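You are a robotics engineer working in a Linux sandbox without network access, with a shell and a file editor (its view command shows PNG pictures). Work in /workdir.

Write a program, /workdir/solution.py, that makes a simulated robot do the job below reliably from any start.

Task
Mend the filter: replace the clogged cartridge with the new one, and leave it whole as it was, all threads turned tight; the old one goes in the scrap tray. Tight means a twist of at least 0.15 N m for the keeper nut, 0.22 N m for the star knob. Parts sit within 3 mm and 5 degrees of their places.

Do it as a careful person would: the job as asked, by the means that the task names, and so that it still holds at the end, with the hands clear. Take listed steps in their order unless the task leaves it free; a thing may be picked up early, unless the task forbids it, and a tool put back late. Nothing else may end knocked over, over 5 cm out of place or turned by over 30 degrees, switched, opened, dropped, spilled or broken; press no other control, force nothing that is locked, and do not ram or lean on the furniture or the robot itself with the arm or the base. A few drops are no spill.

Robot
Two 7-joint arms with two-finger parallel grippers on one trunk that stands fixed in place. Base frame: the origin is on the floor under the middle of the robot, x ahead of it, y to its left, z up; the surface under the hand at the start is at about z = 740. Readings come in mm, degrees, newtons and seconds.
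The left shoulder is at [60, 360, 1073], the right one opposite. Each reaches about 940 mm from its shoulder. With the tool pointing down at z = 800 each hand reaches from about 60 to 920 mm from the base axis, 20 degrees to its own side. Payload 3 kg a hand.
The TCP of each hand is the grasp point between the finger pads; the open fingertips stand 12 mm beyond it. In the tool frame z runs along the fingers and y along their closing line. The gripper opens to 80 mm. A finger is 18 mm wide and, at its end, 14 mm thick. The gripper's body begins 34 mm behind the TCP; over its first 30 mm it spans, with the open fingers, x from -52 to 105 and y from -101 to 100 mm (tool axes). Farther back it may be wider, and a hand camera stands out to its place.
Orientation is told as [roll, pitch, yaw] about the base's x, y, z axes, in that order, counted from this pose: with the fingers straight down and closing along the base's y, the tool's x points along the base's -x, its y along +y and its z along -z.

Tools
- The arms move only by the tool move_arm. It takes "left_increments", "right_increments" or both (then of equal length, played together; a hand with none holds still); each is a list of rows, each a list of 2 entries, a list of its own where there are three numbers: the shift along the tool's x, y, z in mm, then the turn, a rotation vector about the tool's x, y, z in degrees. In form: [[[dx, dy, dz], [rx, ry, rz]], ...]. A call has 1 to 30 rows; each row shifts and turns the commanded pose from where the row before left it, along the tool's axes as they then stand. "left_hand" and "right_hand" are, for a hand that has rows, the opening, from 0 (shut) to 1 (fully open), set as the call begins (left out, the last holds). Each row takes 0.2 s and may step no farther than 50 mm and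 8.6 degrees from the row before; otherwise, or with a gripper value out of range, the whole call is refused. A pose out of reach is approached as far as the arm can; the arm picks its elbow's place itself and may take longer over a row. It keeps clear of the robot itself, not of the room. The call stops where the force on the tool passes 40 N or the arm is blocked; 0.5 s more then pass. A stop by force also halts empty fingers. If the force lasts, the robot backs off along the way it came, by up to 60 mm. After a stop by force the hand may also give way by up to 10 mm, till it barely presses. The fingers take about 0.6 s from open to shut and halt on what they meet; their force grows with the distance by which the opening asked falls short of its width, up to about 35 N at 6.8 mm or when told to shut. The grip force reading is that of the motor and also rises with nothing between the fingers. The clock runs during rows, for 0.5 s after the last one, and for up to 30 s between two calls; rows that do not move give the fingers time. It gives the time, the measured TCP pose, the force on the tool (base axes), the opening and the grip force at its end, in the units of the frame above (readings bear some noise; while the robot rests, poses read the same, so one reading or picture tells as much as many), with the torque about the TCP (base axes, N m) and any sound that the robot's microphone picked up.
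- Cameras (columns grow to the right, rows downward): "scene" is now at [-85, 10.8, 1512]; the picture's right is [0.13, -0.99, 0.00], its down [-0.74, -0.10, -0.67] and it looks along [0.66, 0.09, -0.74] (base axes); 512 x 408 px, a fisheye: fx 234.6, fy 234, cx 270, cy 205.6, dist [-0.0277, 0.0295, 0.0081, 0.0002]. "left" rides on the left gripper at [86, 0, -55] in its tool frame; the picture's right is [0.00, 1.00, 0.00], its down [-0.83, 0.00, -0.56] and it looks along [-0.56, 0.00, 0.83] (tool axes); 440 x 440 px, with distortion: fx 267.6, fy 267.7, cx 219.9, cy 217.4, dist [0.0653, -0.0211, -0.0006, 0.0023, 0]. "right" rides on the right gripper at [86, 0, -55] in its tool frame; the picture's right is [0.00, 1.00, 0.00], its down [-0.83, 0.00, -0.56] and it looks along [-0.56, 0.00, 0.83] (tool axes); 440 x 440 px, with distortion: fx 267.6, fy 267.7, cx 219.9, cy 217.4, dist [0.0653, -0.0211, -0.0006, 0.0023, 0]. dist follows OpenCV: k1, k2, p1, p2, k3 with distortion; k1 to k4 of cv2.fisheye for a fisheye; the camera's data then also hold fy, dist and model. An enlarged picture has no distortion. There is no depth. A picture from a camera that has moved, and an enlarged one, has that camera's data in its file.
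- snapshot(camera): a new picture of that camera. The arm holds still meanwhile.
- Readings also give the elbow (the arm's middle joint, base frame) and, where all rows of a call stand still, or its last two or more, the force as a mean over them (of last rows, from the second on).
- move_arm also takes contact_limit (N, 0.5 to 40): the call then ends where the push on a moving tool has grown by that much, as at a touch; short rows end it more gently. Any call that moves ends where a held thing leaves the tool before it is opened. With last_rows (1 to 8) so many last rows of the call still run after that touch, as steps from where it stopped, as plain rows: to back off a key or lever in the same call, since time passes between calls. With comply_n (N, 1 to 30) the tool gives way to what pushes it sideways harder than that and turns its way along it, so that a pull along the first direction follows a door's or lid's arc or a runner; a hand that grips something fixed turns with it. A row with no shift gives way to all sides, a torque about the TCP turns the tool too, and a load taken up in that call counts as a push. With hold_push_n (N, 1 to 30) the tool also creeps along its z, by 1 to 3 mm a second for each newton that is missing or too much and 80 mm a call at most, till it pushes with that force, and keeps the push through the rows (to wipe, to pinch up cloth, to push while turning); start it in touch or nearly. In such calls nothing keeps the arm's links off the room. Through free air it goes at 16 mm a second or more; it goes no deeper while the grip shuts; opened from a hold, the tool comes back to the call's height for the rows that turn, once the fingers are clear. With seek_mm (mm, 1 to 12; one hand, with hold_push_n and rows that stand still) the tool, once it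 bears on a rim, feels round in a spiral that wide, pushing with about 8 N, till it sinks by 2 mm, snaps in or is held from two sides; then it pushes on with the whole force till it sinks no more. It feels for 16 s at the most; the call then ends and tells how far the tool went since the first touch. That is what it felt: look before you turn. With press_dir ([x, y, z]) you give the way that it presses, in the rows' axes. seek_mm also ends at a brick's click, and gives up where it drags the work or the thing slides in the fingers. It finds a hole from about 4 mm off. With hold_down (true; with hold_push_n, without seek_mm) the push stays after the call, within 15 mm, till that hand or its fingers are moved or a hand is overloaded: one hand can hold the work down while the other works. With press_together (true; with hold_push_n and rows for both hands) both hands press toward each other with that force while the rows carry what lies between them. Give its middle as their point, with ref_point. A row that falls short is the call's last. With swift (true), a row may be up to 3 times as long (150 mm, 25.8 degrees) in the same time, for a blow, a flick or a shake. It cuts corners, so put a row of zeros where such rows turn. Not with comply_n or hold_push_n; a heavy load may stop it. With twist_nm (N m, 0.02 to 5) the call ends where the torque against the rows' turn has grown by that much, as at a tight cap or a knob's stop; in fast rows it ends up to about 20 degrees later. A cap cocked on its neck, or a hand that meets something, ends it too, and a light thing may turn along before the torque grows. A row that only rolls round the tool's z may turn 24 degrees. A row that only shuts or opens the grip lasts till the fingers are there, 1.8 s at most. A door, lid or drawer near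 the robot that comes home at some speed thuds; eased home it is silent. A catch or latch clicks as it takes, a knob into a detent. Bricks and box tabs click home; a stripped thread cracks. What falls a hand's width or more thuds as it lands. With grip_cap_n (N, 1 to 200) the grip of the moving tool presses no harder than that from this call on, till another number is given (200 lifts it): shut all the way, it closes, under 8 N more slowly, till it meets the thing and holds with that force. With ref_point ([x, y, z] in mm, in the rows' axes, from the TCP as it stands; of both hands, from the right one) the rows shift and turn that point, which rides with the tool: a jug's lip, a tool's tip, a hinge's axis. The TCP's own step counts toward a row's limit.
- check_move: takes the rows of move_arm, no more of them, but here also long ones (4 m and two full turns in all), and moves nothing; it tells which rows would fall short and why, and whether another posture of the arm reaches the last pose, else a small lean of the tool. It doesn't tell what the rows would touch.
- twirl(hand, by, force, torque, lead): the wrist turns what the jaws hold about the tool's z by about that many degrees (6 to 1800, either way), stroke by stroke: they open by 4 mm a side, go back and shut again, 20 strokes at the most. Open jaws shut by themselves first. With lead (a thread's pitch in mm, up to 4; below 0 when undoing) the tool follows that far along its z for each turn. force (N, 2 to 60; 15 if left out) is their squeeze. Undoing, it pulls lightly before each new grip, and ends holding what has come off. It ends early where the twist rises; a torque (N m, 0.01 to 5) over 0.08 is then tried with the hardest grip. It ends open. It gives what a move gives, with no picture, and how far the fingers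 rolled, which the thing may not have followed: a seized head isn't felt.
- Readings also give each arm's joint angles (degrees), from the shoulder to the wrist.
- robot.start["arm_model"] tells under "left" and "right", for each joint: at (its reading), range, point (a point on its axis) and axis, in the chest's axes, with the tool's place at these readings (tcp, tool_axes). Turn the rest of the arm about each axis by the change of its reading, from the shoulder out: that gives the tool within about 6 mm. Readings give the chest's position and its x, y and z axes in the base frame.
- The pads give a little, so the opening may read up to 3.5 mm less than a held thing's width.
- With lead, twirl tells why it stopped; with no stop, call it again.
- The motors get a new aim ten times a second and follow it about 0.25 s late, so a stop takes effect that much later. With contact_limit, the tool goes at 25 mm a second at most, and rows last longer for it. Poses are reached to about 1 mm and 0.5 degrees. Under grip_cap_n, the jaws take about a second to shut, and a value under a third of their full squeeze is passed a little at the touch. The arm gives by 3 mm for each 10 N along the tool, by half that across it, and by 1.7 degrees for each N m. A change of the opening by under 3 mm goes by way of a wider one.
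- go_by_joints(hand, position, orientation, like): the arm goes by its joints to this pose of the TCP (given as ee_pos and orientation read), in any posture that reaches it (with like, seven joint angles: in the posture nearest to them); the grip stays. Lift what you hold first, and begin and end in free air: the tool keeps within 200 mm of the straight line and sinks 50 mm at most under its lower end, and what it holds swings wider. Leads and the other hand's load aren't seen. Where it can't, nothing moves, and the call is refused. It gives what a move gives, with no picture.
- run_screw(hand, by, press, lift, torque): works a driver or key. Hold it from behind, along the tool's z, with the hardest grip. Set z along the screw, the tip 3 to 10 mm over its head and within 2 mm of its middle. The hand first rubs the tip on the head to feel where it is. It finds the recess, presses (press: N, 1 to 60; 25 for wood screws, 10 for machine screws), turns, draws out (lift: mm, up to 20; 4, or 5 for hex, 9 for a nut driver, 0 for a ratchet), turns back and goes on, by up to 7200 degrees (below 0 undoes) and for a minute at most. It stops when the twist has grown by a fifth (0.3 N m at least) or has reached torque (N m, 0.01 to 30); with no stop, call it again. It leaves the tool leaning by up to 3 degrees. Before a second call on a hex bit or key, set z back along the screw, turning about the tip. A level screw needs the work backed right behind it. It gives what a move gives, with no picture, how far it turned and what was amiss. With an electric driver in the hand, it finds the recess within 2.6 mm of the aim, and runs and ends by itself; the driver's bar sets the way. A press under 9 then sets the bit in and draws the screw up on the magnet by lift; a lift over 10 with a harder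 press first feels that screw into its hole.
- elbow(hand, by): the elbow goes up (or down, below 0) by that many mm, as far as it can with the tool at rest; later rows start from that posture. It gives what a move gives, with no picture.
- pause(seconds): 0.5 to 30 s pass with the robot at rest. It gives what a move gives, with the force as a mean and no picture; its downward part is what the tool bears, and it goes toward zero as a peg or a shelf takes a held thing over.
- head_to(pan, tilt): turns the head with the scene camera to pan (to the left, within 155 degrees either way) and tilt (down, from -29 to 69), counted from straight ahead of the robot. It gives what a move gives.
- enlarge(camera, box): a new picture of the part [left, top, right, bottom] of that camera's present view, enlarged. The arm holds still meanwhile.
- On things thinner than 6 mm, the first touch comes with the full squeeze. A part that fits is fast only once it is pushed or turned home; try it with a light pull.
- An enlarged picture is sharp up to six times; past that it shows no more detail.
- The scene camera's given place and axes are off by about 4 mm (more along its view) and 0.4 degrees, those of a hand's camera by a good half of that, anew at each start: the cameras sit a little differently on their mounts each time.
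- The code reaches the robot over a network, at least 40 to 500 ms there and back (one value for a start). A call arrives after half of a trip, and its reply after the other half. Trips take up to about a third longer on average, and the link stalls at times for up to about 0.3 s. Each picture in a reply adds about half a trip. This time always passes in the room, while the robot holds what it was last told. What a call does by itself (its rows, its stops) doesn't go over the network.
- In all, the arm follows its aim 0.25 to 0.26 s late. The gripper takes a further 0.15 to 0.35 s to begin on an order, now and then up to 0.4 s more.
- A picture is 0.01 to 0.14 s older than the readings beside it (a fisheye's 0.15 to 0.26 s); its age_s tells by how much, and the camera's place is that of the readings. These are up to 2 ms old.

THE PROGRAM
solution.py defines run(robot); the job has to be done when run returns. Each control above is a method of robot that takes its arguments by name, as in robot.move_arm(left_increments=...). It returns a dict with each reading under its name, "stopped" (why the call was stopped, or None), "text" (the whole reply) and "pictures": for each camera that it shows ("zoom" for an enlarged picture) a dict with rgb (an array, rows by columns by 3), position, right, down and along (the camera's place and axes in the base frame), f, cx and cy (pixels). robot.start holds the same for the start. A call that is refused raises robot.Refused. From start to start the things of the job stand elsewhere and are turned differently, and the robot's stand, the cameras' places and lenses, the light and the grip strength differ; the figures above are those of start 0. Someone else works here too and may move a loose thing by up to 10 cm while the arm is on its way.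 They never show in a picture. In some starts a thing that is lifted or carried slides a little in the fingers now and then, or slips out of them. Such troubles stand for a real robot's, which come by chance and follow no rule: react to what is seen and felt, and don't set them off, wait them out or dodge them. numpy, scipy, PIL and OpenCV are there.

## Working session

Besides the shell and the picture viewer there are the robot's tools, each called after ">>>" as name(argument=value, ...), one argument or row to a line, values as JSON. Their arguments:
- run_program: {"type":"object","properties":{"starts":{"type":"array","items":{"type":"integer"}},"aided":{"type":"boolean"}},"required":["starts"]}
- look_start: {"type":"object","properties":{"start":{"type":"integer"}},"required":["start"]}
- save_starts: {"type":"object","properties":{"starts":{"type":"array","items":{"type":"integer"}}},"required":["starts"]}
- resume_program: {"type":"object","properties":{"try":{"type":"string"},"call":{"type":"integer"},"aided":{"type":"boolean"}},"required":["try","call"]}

Start 0 reads:
time_s: 0.0
left_ee_pos: [492.3, 190.4, 1114.4]
left_orientation: [0.0, 0.0, 0.0]
left_ft_force: [0.2, -0.5, 0.4]
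left_wrist_torque: [0.01, 0.03, -0.04]
left_opening: 80.2
left_finger_force: 0.1
left_joint angles: [12.3, -16.3, 8.4, 129.7, 2.6, 66.5, 19.3]
left_elbow: [46.6, 351.3, 1400.1]
right_ee_pos: [550.2, -179.7, 1144.9]
right_orientation: [0.0, 0.0, 0.0]
right_ft_force: [-0.8, 0.7, 0.5]
right_wrist_torque: [-0.02, -0.04, -0.01]
right_opening: 80.0
right_finger_force: 0.1
right_joint angles: [14.0, -6.9, 6.0, 115.5, 0.8, 71.3, 19.6]
right_elbow: [97.5, -343.0, 1398.6]
chest position: [-0.1, -0.2, 1072.8]
chest axes: [[1.0, 0.0, 0.0], [0.0, 1.0, 0.0], [0.0, 0.0, 1.0]]
head pan, tilt: [7.7, 48.0]
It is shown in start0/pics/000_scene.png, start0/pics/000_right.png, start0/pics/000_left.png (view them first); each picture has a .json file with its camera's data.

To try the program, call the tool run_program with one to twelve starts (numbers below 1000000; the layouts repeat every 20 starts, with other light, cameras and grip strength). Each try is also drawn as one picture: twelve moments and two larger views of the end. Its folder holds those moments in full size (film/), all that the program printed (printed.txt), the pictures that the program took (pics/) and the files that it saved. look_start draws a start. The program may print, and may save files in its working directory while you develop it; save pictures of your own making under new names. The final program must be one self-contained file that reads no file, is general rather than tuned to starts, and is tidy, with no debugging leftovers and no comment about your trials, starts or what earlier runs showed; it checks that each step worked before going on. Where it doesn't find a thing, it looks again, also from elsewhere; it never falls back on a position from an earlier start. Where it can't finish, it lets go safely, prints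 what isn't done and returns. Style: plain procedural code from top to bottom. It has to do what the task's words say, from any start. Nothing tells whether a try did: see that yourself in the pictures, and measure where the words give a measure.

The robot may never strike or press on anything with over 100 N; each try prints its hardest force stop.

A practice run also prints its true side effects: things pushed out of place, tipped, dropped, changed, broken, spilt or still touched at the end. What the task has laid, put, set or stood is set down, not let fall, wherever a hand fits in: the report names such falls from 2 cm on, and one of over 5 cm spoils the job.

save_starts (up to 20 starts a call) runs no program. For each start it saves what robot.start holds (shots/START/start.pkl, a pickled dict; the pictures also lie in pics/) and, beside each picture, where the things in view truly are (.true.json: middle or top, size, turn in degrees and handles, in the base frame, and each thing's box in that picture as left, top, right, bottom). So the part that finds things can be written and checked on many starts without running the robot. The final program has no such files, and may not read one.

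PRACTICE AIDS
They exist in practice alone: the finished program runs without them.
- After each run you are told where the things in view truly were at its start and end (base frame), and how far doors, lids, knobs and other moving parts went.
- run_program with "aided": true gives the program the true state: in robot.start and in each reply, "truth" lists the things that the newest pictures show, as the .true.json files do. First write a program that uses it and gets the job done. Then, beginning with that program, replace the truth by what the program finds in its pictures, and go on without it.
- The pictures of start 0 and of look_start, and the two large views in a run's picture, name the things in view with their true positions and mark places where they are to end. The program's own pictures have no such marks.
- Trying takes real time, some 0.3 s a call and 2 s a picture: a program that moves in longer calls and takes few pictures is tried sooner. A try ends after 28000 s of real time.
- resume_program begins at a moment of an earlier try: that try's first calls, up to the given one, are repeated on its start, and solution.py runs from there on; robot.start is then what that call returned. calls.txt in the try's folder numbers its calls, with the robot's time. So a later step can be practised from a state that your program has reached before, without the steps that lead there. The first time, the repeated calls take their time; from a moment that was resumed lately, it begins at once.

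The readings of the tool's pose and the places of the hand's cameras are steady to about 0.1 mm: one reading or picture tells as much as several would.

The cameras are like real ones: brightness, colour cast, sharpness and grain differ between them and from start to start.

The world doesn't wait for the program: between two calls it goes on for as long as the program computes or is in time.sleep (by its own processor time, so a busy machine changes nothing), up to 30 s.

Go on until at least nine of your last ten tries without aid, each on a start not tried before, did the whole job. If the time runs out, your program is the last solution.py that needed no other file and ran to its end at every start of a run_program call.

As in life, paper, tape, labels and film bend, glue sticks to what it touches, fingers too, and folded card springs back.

```bash
cd /workdir; ls -laR . | head -50; cat start0/pics/*.json; nproc; free -g; python3 -c "import cv2,scipy,numpy;print(cv2.__version__,scipy.__version__,numpy.__version__)"
```

```text
.:
total 16
drwxr-xr-x  4 agent agent 4096 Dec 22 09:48 .
drwxr-xr-x 22 root  root  4096 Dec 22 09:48 ..
drwxr-xr-x  2 agent agent 4096 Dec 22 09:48 pics
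drwxr-xr-x  3 agent agent 4096 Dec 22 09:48 start0

./pics:
total 8
drwxr-xr-x 2 agent agent 4096 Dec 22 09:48 .
drwxr-xr-x 4 agent agent 4096 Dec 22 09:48 ..

./start0:
total 12
drwxr-xr-x 3 agent agent 4096 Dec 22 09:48 .
drwxr-xr-x 4 agent agent 4096 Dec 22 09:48 ..
drwxr-xr-x 2 agent agent 4096 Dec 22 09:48 pics

./start0/pics:
total 768
drwxr-xr-x 2 agent agent   4096 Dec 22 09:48 .
drwxr-xr-x 3 agent agent   4096 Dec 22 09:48 ..
-rw-r--r-- 1 agent agent    270 Jan  1  1970 000_left.json
-rw-r--r-- 1 agent agent 248899 Jan  1  1970 000_left.png
-rw-r--r-- 1 agent agent    271 Jan  1  1970 000_right.json
-rw-r--r-- 1 agent agent 229177 Jan  1  1970 000_right.png
-rw-r--r-- 1 agent agent    271 Jan  1  1970 000_scene.json
-rw-r--r-- 1 agent agent 283190 Jan  1  1970 000_scene.png
{"position": [406.5, 189.1, 1170.2], "right": [0.0004, 1.0, 0.0], "down": [0.8272, -0.0003, 0.5619], "along": [0.5619, -0.0002, -0.8272], "f": 267.6, "cx": 219.9, "cy": 217.4, "fy": 267.7, "dist": [0.0653, -0.0211, -0.0006, 0.0023, 0], "model": "radial", "age_s": 0.038}{"position": [464.7, -179.4, 1200.7], "right": [0.0008, 1.0, 0.0], "down": [0.8273, -0.0007, 0.5617], "along": [0.5617, -0.0005, -0.8273], "f": 267.6, "cx": 219.9, "cy": 217.4, "fy": 267.7, "dist": [0.0653, -0.0211, -0.0006, 0.0023, 0], "model": "radial", "age_s": 0.047}{"position": [-85.0, 10.8, 1512.0], "right": [0.1345, -0.9909, 0.0], "down": [-0.7359, -0.0999, -0.6696], "along": [0.6635, 0.0901, -0.7427], "f": 234.6, "cx": 270.0, "cy": 205.6, "fy": 234.0, "dist": [-0.0277, 0.0295, 0.0081, 0.0002], "model": "fisheye", "age_s": 0.173}2
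               total        used        free      shared  buff/cache   available
Mem:               3           0           3           0           0           3
Swap:              0           0           0
4.12.0 1.16.1 2.3.5
```

View /workdir/start0/pics/000_scene.png

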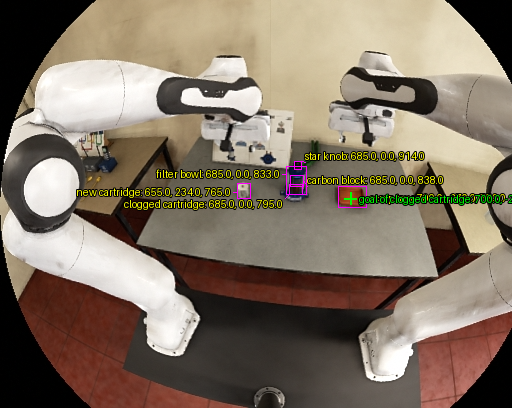

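View /workdir/start0/pics/000_right.png

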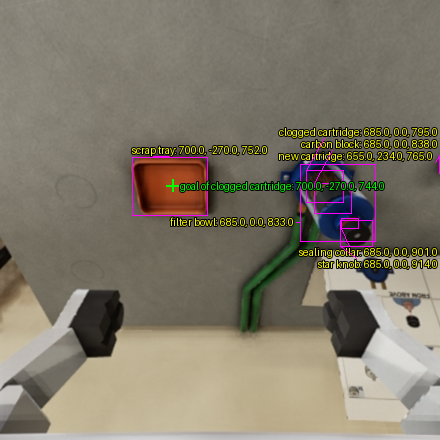

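View /workdir/start0/pics/000_left.png

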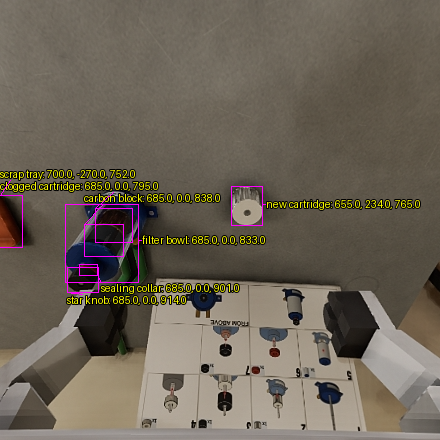

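>>> save_starts(
  starts=[0,1,2,3,4,5,6,7,8,9,10,11,12,13,14,15,16,17,18,19],
)

```text
shots/0: start.pkl, pics/000_scene.true.json, pics/000_right.true.json, pics/000_left.true.json
shots/1: start.pkl, pics/000_scene.true.json, pics/000_right.true.json, pics/000_left.true.json
shots/2: start.pkl, pics/000_scene.true.json, pics/000_right.true.json, pics/000_left.true.json
shots/3: start.pkl, pics/000_scene.true.json, pics/000_right.true.json, pics/000_left.true.json
shots/4: start.pkl, pics/000_scene.true.json, pics/000_right.true.json, pics/000_left.true.json
shots/5: start.pkl, pics/000_scene.true.json, pics/000_right.true.json, pics/000_left.true.json
shots/6: start.pkl, pics/000_scene.true.json, pics/000_right.true.json, pics/000_left.true.json
shots/7: start.pkl, pics/000_scene.true.json, pics/000_right.true.json, pics/000_left.true.json
shots/8: start.pkl, pics/000_scene.true.json, pics/000_right.true.json, pics/000_left.true.json
shots/9: start.pkl, pics/000_scene.true.json, pics/000_right.true.json, pics/000_left.true.json
shots/10: start.pkl, pics/000_scene.true.json, pics/000_right.true.json, pics/000_left.true.json
shots/11: start.pkl, pics/000_scene.true.json, pics/000_right.true.json, pics/000_left.true.json
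shots/12: start.pkl, pics/000_scene.true.json, pics/000_right.true.json, pics/000_left.true.json
shots/13: start.pkl, pics/000_scene.true.json, pics/000_right.true.json, pics/000_left.true.json
shots/14: start.pkl, pics/000_scene.true.json, pics/000_right.true.json, pics/000_left.true.json
shots/15: start.pkl, pics/000_scene.true.json, pics/000_right.true.json, pics/000_left.true.json
shots/16: start.pkl, pics/000_scene.true.json, pics/000_right.true.json, pics/000_left.true.json
shots/17: start.pkl, pics/000_scene.true.json, pics/000_right.true.json, pics/000_left.true.json
shots/18: start.pkl, pics/000_scene.true.json, pics/000_right.true.json, pics/000_left.true.json
shots/19: start.pkl, pics/000_scene.true.json, pics/000_right.true.json, pics/000_left.true.json
```

>>> look_start(
  start=1,
)

```text
time_s: 0.0
left_ee_pos: [455.1, 272.4, 1165.1]
left_orientation: [0.0, 0.0, 0.1]
left_ft_force: [-0.5, 0.8, -0.4]
left_wrist_torque: [-0.01, 0.01, -0.02]
left_opening: 79.9
left_finger_force: 0.1
left_joint angles: [4.6, -28.2, 6.6, 132.8, 3.2, 75.3, 9.6]
left_elbow: [-18.3, 357.2, 1392.8]
right_ee_pos: [619.8, -252.3, 1113.7]
right_orientation: [0.0, 0.0, 0.0]
right_ft_force: [0.7, -1.1, -0.5]
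right_wrist_torque: [-0.01, 0.0, 0.01]
right_opening: 80.0
right_finger_force: 0.1
right_joint angles: [5.8, 2.2, 5.1, 109.4, -0.2, 68.4, 11.0]
right_elbow: [154.8, -343.5, 1383.9]
chest position: [0.1, -0.1, 1073.0]
chest axes: [[1.0, 0.0004, 0.0], [-0.0004, 1.0, 0.0], [0.0, 0.0, 1.0]]
head pan, tilt: [-19.1, 34.1]
pictures: runs/002_start1/pics/000_scene.png, runs/002_start1/pics/000_right.png, runs/002_start1/pics/000_left.png
```

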